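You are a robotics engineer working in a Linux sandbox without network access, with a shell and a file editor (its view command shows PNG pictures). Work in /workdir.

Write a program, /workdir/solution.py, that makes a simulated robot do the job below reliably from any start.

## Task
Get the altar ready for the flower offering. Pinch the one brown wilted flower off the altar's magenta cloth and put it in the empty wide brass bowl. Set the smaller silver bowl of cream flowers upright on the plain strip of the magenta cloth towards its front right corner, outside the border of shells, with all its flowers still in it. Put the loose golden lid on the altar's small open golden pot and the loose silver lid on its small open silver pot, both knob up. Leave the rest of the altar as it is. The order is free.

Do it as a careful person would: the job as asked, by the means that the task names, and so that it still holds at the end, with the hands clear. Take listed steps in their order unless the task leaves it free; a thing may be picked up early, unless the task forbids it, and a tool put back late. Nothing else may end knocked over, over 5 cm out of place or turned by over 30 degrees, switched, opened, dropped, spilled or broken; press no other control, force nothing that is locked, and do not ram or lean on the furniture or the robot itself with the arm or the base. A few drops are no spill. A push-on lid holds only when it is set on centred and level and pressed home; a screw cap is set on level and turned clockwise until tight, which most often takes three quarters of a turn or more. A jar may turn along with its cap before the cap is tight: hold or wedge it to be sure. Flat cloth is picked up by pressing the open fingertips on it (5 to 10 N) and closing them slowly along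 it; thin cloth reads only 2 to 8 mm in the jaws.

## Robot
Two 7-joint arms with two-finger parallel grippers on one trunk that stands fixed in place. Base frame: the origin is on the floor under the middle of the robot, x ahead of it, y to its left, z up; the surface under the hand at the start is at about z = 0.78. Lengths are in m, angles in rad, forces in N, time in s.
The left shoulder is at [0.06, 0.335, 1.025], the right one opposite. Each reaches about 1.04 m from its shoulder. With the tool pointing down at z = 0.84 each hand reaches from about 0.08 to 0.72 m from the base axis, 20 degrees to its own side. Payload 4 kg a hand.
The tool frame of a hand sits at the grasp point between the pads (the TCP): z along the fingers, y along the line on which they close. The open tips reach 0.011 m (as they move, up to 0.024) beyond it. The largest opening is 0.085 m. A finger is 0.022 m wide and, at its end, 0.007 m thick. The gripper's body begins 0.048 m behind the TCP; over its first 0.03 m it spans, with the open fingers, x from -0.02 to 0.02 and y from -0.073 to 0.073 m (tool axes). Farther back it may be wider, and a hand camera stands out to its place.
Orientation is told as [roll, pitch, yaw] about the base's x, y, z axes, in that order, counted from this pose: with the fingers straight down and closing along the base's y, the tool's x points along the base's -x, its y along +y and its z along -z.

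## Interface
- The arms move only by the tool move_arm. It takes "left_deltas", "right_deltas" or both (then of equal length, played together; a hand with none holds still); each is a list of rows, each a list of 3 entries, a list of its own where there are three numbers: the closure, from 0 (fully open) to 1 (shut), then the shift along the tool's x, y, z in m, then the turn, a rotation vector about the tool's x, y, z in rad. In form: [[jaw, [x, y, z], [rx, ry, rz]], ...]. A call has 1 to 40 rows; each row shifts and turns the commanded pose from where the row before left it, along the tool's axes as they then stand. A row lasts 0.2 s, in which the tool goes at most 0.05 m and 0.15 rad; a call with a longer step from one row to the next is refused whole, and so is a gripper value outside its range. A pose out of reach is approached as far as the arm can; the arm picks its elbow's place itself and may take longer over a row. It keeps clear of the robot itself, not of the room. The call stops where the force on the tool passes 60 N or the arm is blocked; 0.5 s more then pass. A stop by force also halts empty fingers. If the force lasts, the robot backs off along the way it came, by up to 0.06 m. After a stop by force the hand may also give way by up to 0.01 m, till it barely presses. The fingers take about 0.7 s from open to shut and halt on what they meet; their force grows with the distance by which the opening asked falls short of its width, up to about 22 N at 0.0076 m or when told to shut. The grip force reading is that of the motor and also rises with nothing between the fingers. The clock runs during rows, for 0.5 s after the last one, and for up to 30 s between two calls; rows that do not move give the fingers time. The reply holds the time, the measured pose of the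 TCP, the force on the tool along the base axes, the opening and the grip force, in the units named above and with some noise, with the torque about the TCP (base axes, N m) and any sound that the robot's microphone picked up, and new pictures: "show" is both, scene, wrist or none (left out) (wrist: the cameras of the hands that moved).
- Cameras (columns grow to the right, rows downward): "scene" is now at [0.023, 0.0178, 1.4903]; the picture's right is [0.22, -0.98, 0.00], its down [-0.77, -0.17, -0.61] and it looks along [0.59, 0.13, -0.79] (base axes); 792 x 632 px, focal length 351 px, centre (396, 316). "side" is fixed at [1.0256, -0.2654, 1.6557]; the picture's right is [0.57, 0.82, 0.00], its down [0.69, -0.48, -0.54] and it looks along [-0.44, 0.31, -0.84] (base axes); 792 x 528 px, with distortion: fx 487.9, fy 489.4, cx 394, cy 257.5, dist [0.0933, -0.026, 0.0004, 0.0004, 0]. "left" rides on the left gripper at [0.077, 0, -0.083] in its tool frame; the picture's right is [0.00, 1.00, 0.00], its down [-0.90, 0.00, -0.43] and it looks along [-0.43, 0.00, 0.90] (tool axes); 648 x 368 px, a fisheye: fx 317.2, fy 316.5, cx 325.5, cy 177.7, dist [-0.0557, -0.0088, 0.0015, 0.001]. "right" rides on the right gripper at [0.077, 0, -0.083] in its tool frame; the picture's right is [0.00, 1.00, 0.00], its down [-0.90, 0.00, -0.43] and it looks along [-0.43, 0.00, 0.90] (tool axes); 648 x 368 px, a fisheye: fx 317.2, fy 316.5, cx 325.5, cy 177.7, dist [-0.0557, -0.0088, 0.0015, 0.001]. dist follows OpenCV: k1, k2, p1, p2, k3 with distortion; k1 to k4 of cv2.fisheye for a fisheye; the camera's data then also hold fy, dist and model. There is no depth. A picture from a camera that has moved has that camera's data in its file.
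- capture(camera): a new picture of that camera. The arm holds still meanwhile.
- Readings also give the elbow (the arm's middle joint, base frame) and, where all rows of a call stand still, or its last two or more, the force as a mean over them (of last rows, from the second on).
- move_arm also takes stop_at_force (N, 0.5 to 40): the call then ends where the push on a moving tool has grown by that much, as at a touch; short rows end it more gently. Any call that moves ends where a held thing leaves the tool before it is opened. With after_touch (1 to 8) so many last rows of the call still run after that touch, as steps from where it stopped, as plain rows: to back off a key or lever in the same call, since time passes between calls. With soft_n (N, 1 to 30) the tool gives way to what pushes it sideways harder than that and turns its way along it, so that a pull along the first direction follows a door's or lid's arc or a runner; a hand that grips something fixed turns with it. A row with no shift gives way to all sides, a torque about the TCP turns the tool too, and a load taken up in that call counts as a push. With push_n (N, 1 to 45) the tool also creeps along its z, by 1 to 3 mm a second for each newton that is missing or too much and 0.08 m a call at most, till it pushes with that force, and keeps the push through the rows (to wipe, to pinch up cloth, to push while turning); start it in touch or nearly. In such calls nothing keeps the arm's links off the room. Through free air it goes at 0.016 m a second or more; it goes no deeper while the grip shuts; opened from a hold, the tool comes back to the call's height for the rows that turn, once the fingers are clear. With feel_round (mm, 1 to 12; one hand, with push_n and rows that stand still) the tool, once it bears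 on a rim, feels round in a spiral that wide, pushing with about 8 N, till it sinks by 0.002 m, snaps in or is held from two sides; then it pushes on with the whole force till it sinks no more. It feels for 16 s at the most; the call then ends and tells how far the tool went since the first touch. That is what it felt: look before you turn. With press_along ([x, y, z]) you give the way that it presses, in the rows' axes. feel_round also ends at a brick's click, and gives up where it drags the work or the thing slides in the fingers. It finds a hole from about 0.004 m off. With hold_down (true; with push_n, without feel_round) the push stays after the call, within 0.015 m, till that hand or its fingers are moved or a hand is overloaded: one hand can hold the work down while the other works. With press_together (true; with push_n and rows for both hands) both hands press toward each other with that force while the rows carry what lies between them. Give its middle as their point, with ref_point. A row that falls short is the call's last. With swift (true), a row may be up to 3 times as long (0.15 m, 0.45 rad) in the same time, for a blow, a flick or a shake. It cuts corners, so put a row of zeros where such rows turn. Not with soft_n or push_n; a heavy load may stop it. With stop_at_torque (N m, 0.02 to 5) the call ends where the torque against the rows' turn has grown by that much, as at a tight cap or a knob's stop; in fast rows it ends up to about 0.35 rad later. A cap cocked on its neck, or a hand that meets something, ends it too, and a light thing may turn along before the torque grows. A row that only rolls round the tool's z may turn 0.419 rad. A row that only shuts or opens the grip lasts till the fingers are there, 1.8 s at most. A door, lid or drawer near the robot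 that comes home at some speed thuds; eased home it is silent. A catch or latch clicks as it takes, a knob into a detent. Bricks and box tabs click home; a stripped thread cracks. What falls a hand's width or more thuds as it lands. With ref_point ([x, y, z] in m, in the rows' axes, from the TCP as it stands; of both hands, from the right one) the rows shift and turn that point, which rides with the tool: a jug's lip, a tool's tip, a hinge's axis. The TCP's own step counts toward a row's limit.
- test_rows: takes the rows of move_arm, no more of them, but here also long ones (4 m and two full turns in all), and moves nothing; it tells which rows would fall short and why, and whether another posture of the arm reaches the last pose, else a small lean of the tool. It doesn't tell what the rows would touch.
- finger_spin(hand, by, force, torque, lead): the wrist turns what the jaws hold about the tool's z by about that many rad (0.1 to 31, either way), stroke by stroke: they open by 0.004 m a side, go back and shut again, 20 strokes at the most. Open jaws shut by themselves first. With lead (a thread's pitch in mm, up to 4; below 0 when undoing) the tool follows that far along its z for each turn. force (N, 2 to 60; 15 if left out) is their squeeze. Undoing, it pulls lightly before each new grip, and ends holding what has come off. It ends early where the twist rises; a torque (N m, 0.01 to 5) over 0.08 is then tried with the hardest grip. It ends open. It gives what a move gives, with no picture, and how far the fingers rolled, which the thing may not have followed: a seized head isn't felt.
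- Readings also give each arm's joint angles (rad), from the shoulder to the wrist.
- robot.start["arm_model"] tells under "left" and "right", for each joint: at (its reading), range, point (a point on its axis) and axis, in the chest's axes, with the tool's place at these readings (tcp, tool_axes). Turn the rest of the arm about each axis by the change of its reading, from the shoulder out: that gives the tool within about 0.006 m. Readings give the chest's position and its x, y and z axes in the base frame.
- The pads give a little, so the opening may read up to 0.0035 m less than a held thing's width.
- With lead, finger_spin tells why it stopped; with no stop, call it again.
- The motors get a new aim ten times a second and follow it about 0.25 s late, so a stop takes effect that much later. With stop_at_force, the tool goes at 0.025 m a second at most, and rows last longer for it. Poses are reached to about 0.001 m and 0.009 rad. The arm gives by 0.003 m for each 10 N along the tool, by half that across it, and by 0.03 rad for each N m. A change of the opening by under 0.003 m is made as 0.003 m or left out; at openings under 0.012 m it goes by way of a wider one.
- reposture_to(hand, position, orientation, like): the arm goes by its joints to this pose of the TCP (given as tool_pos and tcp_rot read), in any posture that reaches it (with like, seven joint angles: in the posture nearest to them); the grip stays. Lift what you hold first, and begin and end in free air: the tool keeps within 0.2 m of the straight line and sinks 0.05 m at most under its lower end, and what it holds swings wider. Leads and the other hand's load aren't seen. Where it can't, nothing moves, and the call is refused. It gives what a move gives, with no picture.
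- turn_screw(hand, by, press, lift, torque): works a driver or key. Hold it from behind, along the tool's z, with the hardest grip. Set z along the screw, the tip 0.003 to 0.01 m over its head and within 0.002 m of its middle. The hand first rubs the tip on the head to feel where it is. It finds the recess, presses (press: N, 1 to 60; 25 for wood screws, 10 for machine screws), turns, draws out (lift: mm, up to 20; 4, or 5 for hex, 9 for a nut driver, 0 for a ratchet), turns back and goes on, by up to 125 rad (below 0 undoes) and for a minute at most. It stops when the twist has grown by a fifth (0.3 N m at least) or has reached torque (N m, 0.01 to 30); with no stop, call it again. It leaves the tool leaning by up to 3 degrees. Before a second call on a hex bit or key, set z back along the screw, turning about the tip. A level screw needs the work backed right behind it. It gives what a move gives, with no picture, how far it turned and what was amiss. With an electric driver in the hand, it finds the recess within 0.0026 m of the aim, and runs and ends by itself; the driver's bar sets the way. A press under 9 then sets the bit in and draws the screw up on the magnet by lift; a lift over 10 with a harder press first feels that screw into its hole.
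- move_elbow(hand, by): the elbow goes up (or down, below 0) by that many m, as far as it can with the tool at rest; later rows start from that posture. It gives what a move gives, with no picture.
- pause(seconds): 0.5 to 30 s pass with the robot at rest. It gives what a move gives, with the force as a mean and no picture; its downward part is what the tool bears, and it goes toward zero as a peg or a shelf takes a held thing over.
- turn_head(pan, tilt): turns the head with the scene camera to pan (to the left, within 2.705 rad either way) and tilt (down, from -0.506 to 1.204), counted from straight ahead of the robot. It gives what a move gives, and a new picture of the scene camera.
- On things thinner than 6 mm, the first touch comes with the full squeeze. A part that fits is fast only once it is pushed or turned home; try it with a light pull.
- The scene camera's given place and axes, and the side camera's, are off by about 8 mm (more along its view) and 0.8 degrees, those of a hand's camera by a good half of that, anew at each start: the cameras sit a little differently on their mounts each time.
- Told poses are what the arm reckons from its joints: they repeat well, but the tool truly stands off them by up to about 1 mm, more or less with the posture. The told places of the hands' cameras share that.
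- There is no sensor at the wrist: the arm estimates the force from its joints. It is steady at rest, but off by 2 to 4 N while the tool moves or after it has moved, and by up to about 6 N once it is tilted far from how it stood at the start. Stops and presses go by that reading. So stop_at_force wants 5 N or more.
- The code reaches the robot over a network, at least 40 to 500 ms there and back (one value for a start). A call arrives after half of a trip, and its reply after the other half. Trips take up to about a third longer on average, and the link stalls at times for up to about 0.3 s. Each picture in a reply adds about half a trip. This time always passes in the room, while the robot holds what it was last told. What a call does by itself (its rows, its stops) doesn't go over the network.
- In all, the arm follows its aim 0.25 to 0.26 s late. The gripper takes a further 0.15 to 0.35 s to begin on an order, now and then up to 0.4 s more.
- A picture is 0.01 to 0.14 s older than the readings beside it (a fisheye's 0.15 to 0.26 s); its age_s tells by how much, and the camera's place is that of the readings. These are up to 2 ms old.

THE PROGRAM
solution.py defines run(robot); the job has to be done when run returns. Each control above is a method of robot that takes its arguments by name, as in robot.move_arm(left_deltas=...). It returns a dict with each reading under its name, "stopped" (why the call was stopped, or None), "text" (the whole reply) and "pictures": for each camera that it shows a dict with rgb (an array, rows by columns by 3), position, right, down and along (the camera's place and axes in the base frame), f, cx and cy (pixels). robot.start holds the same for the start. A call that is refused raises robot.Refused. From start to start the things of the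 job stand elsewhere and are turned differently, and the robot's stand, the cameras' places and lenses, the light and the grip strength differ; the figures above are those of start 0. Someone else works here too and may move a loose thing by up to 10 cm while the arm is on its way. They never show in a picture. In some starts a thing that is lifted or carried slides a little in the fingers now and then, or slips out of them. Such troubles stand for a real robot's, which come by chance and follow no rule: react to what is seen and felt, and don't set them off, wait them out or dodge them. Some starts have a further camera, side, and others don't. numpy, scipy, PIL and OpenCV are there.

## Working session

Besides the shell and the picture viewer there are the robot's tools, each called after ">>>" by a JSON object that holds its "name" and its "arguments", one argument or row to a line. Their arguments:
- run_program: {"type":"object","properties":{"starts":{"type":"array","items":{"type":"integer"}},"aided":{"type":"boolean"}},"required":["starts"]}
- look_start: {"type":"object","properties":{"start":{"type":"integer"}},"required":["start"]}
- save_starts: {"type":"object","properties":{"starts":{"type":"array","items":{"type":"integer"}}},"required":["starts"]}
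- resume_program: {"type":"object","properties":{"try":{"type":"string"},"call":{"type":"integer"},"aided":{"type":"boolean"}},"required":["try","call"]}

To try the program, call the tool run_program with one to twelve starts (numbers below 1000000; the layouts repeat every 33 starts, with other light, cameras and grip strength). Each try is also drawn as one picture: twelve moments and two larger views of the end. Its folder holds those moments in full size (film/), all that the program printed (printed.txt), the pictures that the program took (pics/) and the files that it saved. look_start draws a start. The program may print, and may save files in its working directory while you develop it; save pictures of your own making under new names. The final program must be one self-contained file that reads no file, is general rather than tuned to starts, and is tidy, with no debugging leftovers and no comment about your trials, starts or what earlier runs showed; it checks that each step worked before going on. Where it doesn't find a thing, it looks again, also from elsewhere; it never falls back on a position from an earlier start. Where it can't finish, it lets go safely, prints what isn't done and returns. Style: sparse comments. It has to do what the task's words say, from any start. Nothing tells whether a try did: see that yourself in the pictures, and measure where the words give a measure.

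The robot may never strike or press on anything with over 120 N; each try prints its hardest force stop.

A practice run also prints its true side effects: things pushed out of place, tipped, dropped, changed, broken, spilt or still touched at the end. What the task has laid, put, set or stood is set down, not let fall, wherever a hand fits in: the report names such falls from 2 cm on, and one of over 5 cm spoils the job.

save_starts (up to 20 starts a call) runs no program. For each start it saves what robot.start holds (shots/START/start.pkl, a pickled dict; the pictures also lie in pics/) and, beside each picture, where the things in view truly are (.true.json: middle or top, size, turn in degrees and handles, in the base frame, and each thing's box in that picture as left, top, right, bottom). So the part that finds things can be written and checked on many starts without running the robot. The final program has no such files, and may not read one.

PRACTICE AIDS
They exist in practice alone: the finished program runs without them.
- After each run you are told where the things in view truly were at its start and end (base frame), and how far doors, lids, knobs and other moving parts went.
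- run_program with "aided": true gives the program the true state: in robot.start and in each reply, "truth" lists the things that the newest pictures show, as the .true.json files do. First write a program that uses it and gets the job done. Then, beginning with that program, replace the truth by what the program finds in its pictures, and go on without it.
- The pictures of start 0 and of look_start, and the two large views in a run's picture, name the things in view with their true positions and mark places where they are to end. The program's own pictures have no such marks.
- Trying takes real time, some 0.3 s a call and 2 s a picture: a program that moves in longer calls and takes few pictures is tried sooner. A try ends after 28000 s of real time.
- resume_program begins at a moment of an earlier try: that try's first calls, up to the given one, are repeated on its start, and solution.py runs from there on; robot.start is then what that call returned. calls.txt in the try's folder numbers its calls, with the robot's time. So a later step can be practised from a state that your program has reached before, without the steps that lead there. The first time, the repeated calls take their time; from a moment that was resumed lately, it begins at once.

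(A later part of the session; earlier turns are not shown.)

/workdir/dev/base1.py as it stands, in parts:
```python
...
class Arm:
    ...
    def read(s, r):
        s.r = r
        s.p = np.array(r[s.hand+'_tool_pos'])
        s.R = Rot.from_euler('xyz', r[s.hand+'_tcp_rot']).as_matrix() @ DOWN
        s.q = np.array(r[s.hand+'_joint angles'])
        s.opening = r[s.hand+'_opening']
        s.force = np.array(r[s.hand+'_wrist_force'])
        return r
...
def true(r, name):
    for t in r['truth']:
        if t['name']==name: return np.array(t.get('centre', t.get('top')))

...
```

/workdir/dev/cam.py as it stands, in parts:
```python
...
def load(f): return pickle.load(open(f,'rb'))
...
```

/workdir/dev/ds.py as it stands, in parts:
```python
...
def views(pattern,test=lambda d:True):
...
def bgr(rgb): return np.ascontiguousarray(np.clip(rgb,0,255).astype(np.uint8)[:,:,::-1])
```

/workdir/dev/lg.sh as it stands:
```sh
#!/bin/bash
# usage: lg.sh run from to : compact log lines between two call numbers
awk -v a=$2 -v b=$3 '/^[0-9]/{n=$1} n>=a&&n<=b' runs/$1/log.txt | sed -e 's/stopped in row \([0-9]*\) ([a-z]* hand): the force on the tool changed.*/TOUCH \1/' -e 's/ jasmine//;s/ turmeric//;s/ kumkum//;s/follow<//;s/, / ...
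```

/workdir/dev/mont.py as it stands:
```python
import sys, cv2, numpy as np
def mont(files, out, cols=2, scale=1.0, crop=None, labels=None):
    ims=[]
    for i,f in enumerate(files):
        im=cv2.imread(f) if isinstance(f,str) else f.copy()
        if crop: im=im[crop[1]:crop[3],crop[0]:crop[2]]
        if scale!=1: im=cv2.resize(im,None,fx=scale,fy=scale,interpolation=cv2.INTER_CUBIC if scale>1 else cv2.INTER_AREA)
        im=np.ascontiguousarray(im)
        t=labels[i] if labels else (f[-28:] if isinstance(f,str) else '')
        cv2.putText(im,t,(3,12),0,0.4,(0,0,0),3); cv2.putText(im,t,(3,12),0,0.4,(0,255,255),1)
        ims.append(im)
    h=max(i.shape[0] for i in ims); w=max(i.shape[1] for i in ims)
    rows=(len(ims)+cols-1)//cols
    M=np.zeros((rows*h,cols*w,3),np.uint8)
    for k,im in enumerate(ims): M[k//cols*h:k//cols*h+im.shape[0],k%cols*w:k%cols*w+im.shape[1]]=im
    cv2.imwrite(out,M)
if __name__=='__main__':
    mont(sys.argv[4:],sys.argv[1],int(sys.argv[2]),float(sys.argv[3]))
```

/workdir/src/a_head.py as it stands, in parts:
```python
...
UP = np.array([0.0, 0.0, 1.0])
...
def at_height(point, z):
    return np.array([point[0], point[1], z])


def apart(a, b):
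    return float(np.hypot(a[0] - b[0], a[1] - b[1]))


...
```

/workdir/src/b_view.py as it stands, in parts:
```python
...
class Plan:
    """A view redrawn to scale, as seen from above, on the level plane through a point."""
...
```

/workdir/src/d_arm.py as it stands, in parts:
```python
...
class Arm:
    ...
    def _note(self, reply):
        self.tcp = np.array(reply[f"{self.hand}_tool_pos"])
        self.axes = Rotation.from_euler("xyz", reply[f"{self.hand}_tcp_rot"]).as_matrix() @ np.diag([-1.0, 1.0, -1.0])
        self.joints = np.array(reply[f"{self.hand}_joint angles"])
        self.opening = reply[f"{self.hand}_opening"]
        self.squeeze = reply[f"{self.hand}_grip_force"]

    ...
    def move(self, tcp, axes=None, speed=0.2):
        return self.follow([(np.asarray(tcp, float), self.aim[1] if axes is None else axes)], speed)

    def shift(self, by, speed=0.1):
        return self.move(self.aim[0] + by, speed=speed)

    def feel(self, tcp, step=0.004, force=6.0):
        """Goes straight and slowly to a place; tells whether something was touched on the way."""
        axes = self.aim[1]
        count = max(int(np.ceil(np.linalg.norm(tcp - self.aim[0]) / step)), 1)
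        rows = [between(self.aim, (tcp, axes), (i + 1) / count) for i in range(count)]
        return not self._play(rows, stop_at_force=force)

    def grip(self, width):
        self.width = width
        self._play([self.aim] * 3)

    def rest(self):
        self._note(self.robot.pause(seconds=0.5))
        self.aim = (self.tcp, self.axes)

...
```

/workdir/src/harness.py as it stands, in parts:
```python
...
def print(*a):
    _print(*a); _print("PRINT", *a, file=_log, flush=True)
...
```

```bash
cd /workdir && dev/lg.sh 013_start11 49 66 | cut -c1-150; python3 - <<'EOF'
import pickle
d=pickle.load(open('/workdir/runs/013_start11/v011.pkl','rb'))
c=[t for t in d['truth'] if 'cream' in t['name']]
print(len(c),c[:2], [t for t in d['truth'] if 'small flower' in t['name']])
print(sorted(set(t['name'] for t in d['truth'])))
EOF
cat > /tmp/exp.py <<'EOF'

def run(robot):
    import pickle
    arm = Arm(robot,'right'); arm.width=0.06
    home=arm.tcp.copy(); axes=arm.axes.copy()
    def T(tag):
        arm.rest()
        r = robot.capture(camera='right')
        b=[t for t in r['truth'] if t['name']=='small flower bowl'][0]
        c=[t for t in r['truth'] if 'cream' in t['name']]
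        print(tag,b['centre'],b['tilt'],len(c),'out',[t['centre'] for t in c if apart(t['centre'],b['centre'])>0.035])
        pickle.dump(dict(picture=r['pictures']['right'],tool=(arm.tcp,arm.axes,arm.opening),truth=r['truth'],mount=np.zeros(6),where=[]),open(f'v{tag:03d}.pkl','wb'))
        return np.array(b['centre']),b['tilt']
    b0,_=T(0); off=home-b0
    for k in range(1,7):
        arm.shift(0.1*UP); arm.move(at_height(home,arm.aim[0][2]),speed=.1)
        p=arm.aim[0]; d=np.array([0,-0.012*(k%2),0])
        rows=[[1-(.06 if i<1 else .085)/.085,(arm.aim[1].T@d).tolist(),[0,0,0]] for i in range(5)]
        arm._note(robot.move_arm(right_deltas=rows)); arm.width=.085
        b,t=T(k)
        if t>10: return
        arm.move(at_height(b+off,arm.tcp[2])); arm.move(b+off+0.04*UP); arm.feel(b+off); arm.grip(.06)
EOF
cat src/a_head.py src/b_view.py src/d_arm.py /tmp/exp.py > solution.py && python3 -c "import solution"
```

```text
49 90.2 travel<close_in r 6 [0.6125 -0.0034 0.8609] w 0.0852 g 0.1 F [1.3 1.8 -2.4] 
   VIEW 11 right close_in<set_bowl<attempt
     S flower bowl 0.92 [ 0.6193 -0.0023  0.78  ] err [-0.7 -1.3]
52 92.6 move<set_bowl r 3 [0.6192 -0.0024 0.8614] w 0.0852 g 0.0 F [-1.3 0.9 -1.8] 
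53 95.7 feel<set_bowl<attempt r 13 [0.6185 -0.0022 0.8122] w 0.0852 g 0.0 F [0.1 -1.3 1.2] 
54 97.3 grip<set_bowl<attempt r 3 [0.619 -0.0018 0.8126] w 0.0684 g 18.5 F [0.3 -1.1 -0.5] 
55 102.1 travel<set_bowl r 20 [0.7585 -0.2158 0.9061] w 0.0684 g 19.0 F [-0.9 0.6 -1.2] 
      T small flower bowl [0.76 -0.215 0.891] 0 [0.873 0.908]
      T small flower bowl [0.76 -0.214 0.891] 0 [0.873 0.908]
   VIEW 12 right set_bowl<attempt
     H flower bowl [-4.8  0.7 32.2] [-3.7  0.4 32.4]
58 104.5 move<set_down r 3 [0.7573 -0.2156 0.906] w 0.0684 g 18.9 F [-0.6 0.6 -1.7] 
      T small flower bowl [0.759 -0.215 0.891] 0 [0.873 0.908]
59 105.7 feel<set_down<set_bowl r 3 [0.7574 -0.2166 0.8955] w 0.0684 g 19.4 F [1.2 1.4 -0.3] 
      T small flower bowl [0.759 -0.215 0.88] 0 [0.863 0.898]
60 109.4 feel<set_down<set_bowl r 21 [0.7577 -0.2159 0.8878] w 0.0684 g 19.2 F [-1.2 0.0 2.2] TOUCH 16
      T small flower bowl [0.759 -0.215 0.872] 0 [0.855 0.89]
61 110.9 grip<release<set_bowl r 3 [0.7575 -0.2159 0.8867] w 0.0852 g 0.1 F [-1.9 1.1 -0.5] 
      T small flower bowl [0.757 -0.216 0.872] 0 [0.855 0.889]
62 112.5 move<shift r 5 [0.7541 -0.2183 0.9462] w 0.0852 g 0.0 F [-0.9 1.0 -1.9] 
   VIEW 13 right set_bowl<attempt
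     S flower bowl 0.94 [ 0.7571 -0.217   0.855 ] err [ 0.1 -1. ]
65 117.4 travel<park r 14 [0.4678 0.0883 1.1264] w 0.0852 g 0.0 F [1.4 -0.2 -1.4] 
66 121.2 move<park r 16 [0.3328 -0.4367 1.1278] w 0.0852 g 0.0 F [-0.3 0.6 -2.3] 
8 [{'name': 'cream jasmine flower', 'centre': [0.602, -0.001, 0.808], 'size': [0.02, 0.02, 0.006], 'yaw': -24.0, 'tilt': 0, 'foot_top_z': [0.805, 0.811]}, {'name': 'cream jasmine flower', 'centre': [0.614, -0.019, 0.808], 'size': [0.02, 0.02, 0.006], 'yaw': 13.0, 'tilt': 0, 'foot_top_z': [0.805, 0.811]}] [{'name': 'small flower bowl', 'centre': [0.62, -0.001, 0.797], 'size': [0.07, 0.07, 0.035], 'yaw': -90.0, 'tilt': 0, 'foot_top_z': [0.78, 0.815]}]
['brass offering bowl', 'cream jasmine flower', 'golden turmeric pot', 'golden turmeric pot lid', 'magenta cloth', 'silver kumkum pot', 'silver kumkum pot lid', 'small flower bowl', 'wilted jasmine flower']
```

>>> {"name": "resume_program", "arguments": {
  "try": "013_start11",
  "call": 54,
  "aided": true
}}

```text
start 11: the program ran to its end; ended at 132 s after 25 calls; force stops 0; side effects: bowl flower was pushed out of place; bowl flower was pushed out of place; bowl flower was pushed out of place; bowl flower was pushed out of place; bowl flower was pushed out of place; bowl flower was pushed out of place; picture: runs/020_start11/film.png
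truly, at the start (base frame, m): wilted jasmine flower middle [0.72, -0.191, 0.857], turned -90.0 degrees; brass offering bowl middle [0.515, -0.085, 0.802], turned -90.0 degrees; small flower bowl middle [0.62, -0.001, 0.797], turned -90.0 degrees; magenta cloth top [0.765, -0.213, 0.855], turned -92.0 degrees; golden turmeric pot lid middle [0.481, 0.287, 0.792], turned 93.0 degrees; golden turmeric pot middle [0.744, 0.205, 0.868], turned 141.0 degrees; silver kumkum pot lid middle [0.359, 0.357, 0.799], turned -164.0 degrees; silver kumkum pot middle [0.828, 0.223, 0.867], turned -15.0 degrees; white tube rack middle [0.517, -0.375, 0.9], turned -88.0 degrees; shallow white basket middle [0.517, -0.375, 0.953], turned -88.0 degrees; cowrie shell middle [0.708, 0.14, 0.86], turned 92.0 degrees; oiled cotton wick middle [0.713, 0.307, 0.824], turned -54.0 degrees; cowrie shell middle [0.706, 0.118, 0.859], turned 93.0 degrees; camphor lump middle [0.692, 0.354, 0.816], turned -48.0 degrees; cowrie shell middle [0.728, 0.146, 0.859], turned 1.0 degrees; five-wick brass lamp middle [0.65, 0.346, 0.802], turned -90.0 degrees
truly, at the end (base frame, m): wilted jasmine flower middle [0.515, -0.086, 0.787], turned -133.0 degrees; brass offering bowl middle [0.514, -0.084, 0.802], turned -89.0 degrees; small flower bowl middle [0.588, -0.116, 0.805], turned 139.0 degrees; magenta cloth top [0.765, -0.213, 0.855], turned -92.0 degrees; golden turmeric pot lid middle [0.481, 0.287, 0.792], turned 93.0 degrees; golden turmeric pot middle [0.744, 0.205, 0.868], turned 141.0 degrees; silver kumkum pot lid middle [0.359, 0.357, 0.799], turned -164.0 degrees; silver kumkum pot middle [0.828, 0.223, 0.867], turned -15.0 degrees; cowrie shell middle [0.699, -0.072, 0.86], turned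 -93.0 degrees; cowrie shell middle [0.702, -0.047, 0.86], turned 86.0 degrees; cowrie shell middle [0.698, -0.098, 0.859], turned 87.0 degrees; cowrie shell middle [0.705, -0.018, 0.859], turned 88.0 degrees; cowrie shell middle [0.696, -0.123, 0.86], turned 92.0 degrees; cowrie shell middle [0.702, 0.006, 0.859], turned -85.0 degrees; lotus seed middle [0.729, -0.031, 0.859], turned 40.0 degrees; cowrie shell middle [0.706, -0.143, 0.86], turned -1.0 degrees
0 [0.62, -0.001, 0.797] 0 8 out []
1 [0.612, -0.044, 0.797] 0 1 out []
2 [0.618, -0.042, 0.797] 0 1 out []
3 [0.588, -0.116, 0.805] 36 0 out []
```

```bash
cd /workdir && cat > /tmp/f1.py <<'EOF'
exec(open('/workdir/dev/ds.py').read())
ims=[];labs=[]
for v in views('020_*'):
    ims.append(bgr(v.rgb)); labs.append(v.tag)
mont(ims[:20],'/tmp/m.png',2,0.9,labels=labs)
EOF
python3 /tmp/f1.py
```

```text
(no output)
```

View /tmp/m.png

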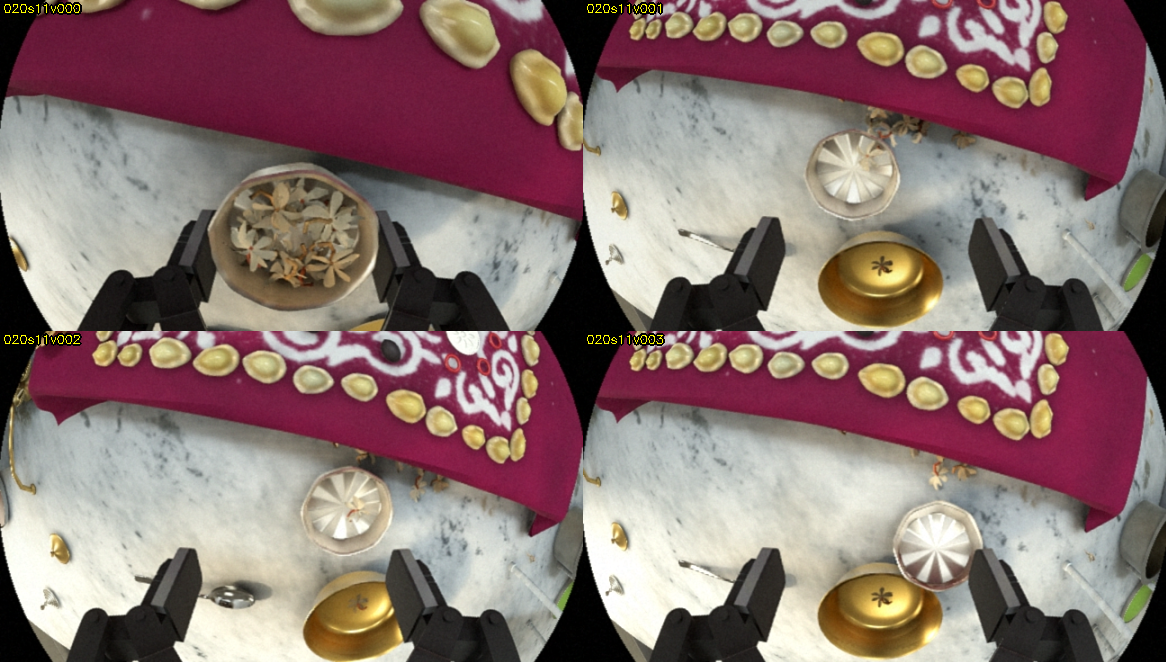

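```bash
cd /workdir && sed -i 's/for k in range(1,7):/for k,h in enumerate((.015,.03,.045,.06,.075,.085,.085),1):/; s/arm.shift(0.1\*UP)/arm.shift(h*UP)/; s/d=np.array(\[0,-0.012\*(k%2),0\])/d=np.array([0,0,0.008])/' /tmp/exp.py && cat src/a_head.py src/b_view.py src/d_arm.py /tmp/exp.py > solution.py && python3 -c "import solution"
```

```text
(no output)
```

>>> {"name": "resume_program", "arguments": {
  "try": "013_start11",
  "call": 54,
  "aided": true
}}

```text
start 11: the program ran to its end; ended at 189 s after 65 calls; force stops 0; side effects: bowl flower was pushed out of place; bowl flower was pushed out of place; bowl flower was pushed out of place; bowl flower was pushed out of place; bowl flower was pushed out of place; bowl flower was pushed out of place; picture: runs/021_start11/film.png
truly, at the start (base frame, m): wilted jasmine flower middle [0.72, -0.191, 0.857], turned -90.0 degrees; brass offering bowl middle [0.515, -0.085, 0.802], turned -90.0 degrees; small flower bowl middle [0.62, -0.001, 0.797], turned -90.0 degrees; magenta cloth top [0.765, -0.213, 0.855], turned -92.0 degrees; golden turmeric pot lid middle [0.481, 0.287, 0.792], turned 93.0 degrees; golden turmeric pot middle [0.744, 0.205, 0.868], turned 141.0 degrees; silver kumkum pot lid middle [0.359, 0.357, 0.799], turned -164.0 degrees; silver kumkum pot middle [0.828, 0.223, 0.867], turned -15.0 degrees; white tube rack middle [0.517, -0.375, 0.9], turned -88.0 degrees; shallow white basket middle [0.517, -0.375, 0.953], turned -88.0 degrees; cowrie shell middle [0.708, 0.14, 0.86], turned 92.0 degrees; oiled cotton wick middle [0.713, 0.307, 0.824], turned -54.0 degrees; cowrie shell middle [0.706, 0.118, 0.859], turned 93.0 degrees; camphor lump middle [0.692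, 0.354, 0.816], turned -48.0 degrees; cowrie shell middle [0.728, 0.146, 0.859], turned 1.0 degrees; five-wick brass lamp middle [0.65, 0.346, 0.802], turned -90.0 degrees
truly, at the end (base frame, m): wilted jasmine flower middle [0.516, -0.087, 0.787], turned -134.0 degrees; brass offering bowl middle [0.515, -0.085, 0.802], turned -90.0 degrees; small flower bowl middle [0.62, -0.002, 0.797], turned -91.0 degrees; magenta cloth top [0.765, -0.213, 0.855], turned -92.0 degrees; golden turmeric pot lid middle [0.481, 0.287, 0.792], turned 93.0 degrees; golden turmeric pot middle [0.744, 0.205, 0.868], turned 141.0 degrees; silver kumkum pot lid middle [0.359, 0.357, 0.799], turned -164.0 degrees; silver kumkum pot middle [0.828, 0.223, 0.867], turned -15.0 degrees; cream jasmine flower middle [0.621, -0.008, 0.802], turned -95.0 degrees; cream jasmine flower middle [0.631, -0.01, 0.797], turned -127.0 degrees; cream jasmine flower middle [0.612, -0.014, 0.797], turned 137.0 degrees; cream jasmine flower middle [0.602, -0.005, 0.802], turned 9.0 degrees; cream jasmine flower middle [0.605, 0.004, 0.797], turned 162.0 degrees; cream jasmine flower middle [0.632, 0.01, 0.797], turned 98.0 degrees; cream jasmine flower middle [0.667, -0.052, 0.783], turned 129.0 degrees; cream jasmine flower middle [0.657, -0.08, 0.783], turned -106.0 degrees
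0 [0.62, -0.001, 0.797] 0 8 out []
1 [0.619, -0.004, 0.797] 0 8 out []
2 [0.628, -0.005, 0.797] 0 8 out []
3 [0.621, -0.002, 0.797] 0 7 out []
4 [0.623, -0.012, 0.797] 0 4 out []
5 [0.625, -0.003, 0.797] 0 2 out []
6 [0.618, -0.008, 0.797] 0 2 out []
7 [0.62, -0.002, 0.797] 0 2 out []
```

```bash
cd /workdir && sed -i "s/020_/021_/; s/bgr(v.rgb))/bgr(v.rgb)[40:330,130:520])/; s/2,0.9/4,0.8/" /tmp/f1.py && python3 /tmp/f1.py
```

```text
(no output)
```

View /tmp/m.png

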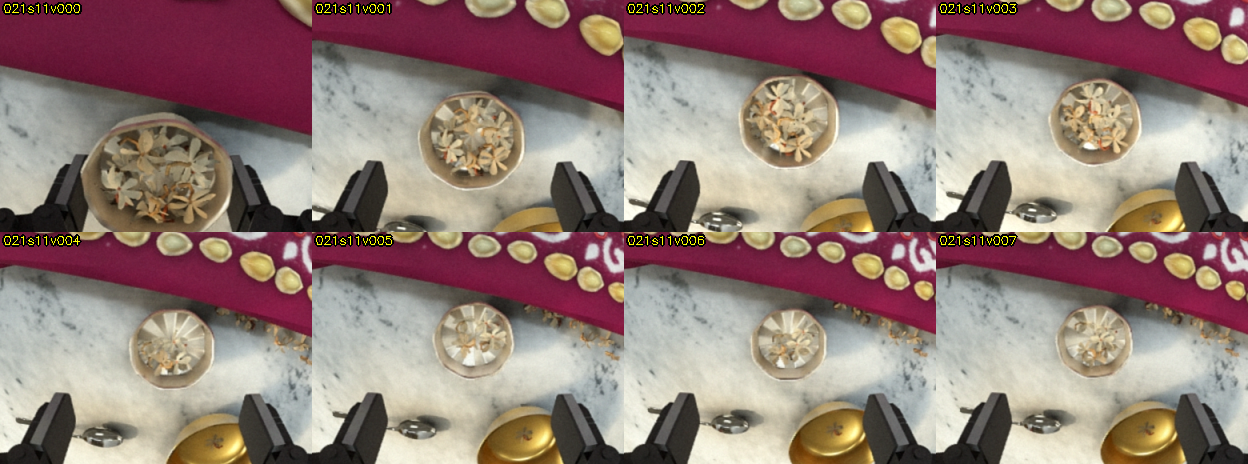

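```bash
cd /workdir && cat > /tmp/f2.py <<'EOF'
exec(open('/workdir/dev/ds.py').read())
import collections
def petals(view, middle, reach, mode):
    plan = Plan(view, middle, reach + 0.008, 0.0005)
    around = np.arange(-16, 17) + 1j * np.arange(-16, 17)[:, None]
    ring = (np.abs(around) >= 10) & (np.abs(around) <= 16)
    sh=np.log(plan.rgb+20)
    if mode[0]: sh=np.dstack([sh,mode[0]*(sh[...,0]-sh[...,2])])
    w={m:np.linalg.norm(fftconvolve(sh,(ring*np.exp(1j*m*np.angle(around))*2/ring.sum())[...,None],'valid',axes=(0,1)),axis=-1) for m in (5,6,7)}
    return np.max(w[6]-mode[1]*np.minimum(w[5],w[7]))
modes=[(0,0),(0,1),(2,0),(2,1),(3,1)]
R=collections.defaultdict(list)
for v in views('013_* 010_* 008_*', lambda d:d['hand']=='right'):
    t=v.true.get('wilted flower'); w=v.d['where']
    tip=v.tool[0]+v.tool[1]@[-.002,0,.022]
    add=lambda k,p,r:R[k].append([petals(v,p,r,m) for m in modes])
    held=t and np.linalg.norm(tip-t['centre'])<.008
    if held: add('held',tip,.004)
    elif v.tool[2]<.04 or 'calibrate' in w or 'survey' in w: add('emptyfingers',tip,.004)
    b=v.true.get('brass bowl')
    if b and apart(b['centre'],v.tool[0])<.04 and v.tool[0][2]<.92:
        inb=t and t['centre'][2]<.795
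        if held: add('emptybowl',at_height(b['centre'],.788)+.006*v.tool[1][:,0]*[1,1,0],.016)
        else: add('inbowl' if inb else 'emptybowl',at_height(b['centre'],.788),.022)
for k,x in R.items(): x=np.array(x); print(k,len(x),'min',x.min(0).round(2),'med',np.median(x,0).round(2),'max',x.max(0).round(2))
EOF
python3 /tmp/f2.py
```

```text
emptyfingers 201 min [0.01 0.01 0.01 0.01 0.01] med [0.08 0.04 0.1  0.05 0.05] max [0.46 0.42 0.46 0.42 0.42]
held 21 min [0.15 0.1  0.26 0.17 0.26] med [0.46 0.38 0.65 0.52 0.66] max [0.56 0.5  0.8  0.73 0.95]
emptybowl 18 min [0.01 0.01 0.01 0.01 0.01] med [0.02 0.02 0.03 0.02 0.03] max [0.25 0.23 0.4  0.31 0.46]
inbowl 16 min [0.11 0.07 0.21 0.16 0.24] med [0.15 0.11 0.32 0.25 0.38] max [0.28 0.25 0.43 0.4  0.54]
```

```bash
cd /workdir && sed -i 's/R\[k\].append(\[petals(v,p,r,m) for m in modes\])/(R[k].append([petals(v,p,r,m) for m in modes]),N[k].append(v.tag+":"+w[1]))/; s/^R=collections.defaultdict(list)/R=collections.defaultdict(list);N=collections.defaultdict(list)/' /tmp/f2.py && cat >> /tmp/f2.py <<'EOF'
for k,x in R.items():
    x=np.array(x); o=np.argsort(x[:,3]*(-1 if 'empty' in k else 1))[:6]
    print(k,[(N[k][i],float(x[i,2].round(2)),float(x[i,3].round(2))) for i in o])
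EOF
python3 /tmp/f2.py | tail -4
```

```text
Traceback (most recent call last):
  File "/tmp/f2.py", line 19, in <module>
    elif v.tool[2]<.04 or 'calibrate' in w or 'survey' in w: add('emptyfingers',tip,.004)
                                                             ~~~^^^^^^^^^^^^^^^^^^^^^^^^^
  File "/tmp/f2.py", line 16, in <lambda>
    add=lambda k,p,r:(R[k].append([petals(v,p,r,m) for m in modes]),N[k].append(v.tag+":"+w[1]))
                                                                                          ~^^^
IndexError: list index out of range
```

```bash
cd /workdir && sed -i 's/+w\[1\]/+w[:2][-1]/' /tmp/f2.py; python3 /tmp/f2.py | tail -4
```

```text
emptyfingers [('010s2v010:survey', 0.45, 0.42), ('010s15v005:survey', 0.46, 0.42), ('010s11v005:survey', 0.45, 0.41), ('010s2v020:survey', 0.45, 0.41), ('010s2v015:survey', 0.46, 0.4), ('010s2v005:survey', 0.46, 0.39)]
held [('010s15v019:attempt', 0.26, 0.17), ('010s15v014:attempt', 0.26, 0.19), ('010s2v014:attempt', 0.35, 0.28), ('010s3v019:attempt', 0.42, 0.36), ('010s3v014:attempt', 0.44, 0.38), ('013s3v009:lay_flower', 0.53, 0.38)]
emptybowl [('010s15v019:attempt', 0.4, 0.31), ('010s15v014:attempt', 0.39, 0.28), ('010s5v009:clear_flower', 0.05, 0.04), ('013s3v009:lay_flower', 0.05, 0.04), ('013s11v009:lay_flower', 0.05, 0.04), ('010s3v009:attempt', 0.05, 0.04)]
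inbowl [('010s4v010:attempt', 0.21, 0.16), ('013s15v010:clear_flower', 0.25, 0.18), ('008s16v010:attempt', 0.29, 0.21), ('010s13v010:attempt', 0.28, 0.22), ('013s3v010:clear_flower', 0.28, 0.25), ('010s15v013:clear_flower', 0.34, 0.25)]
```

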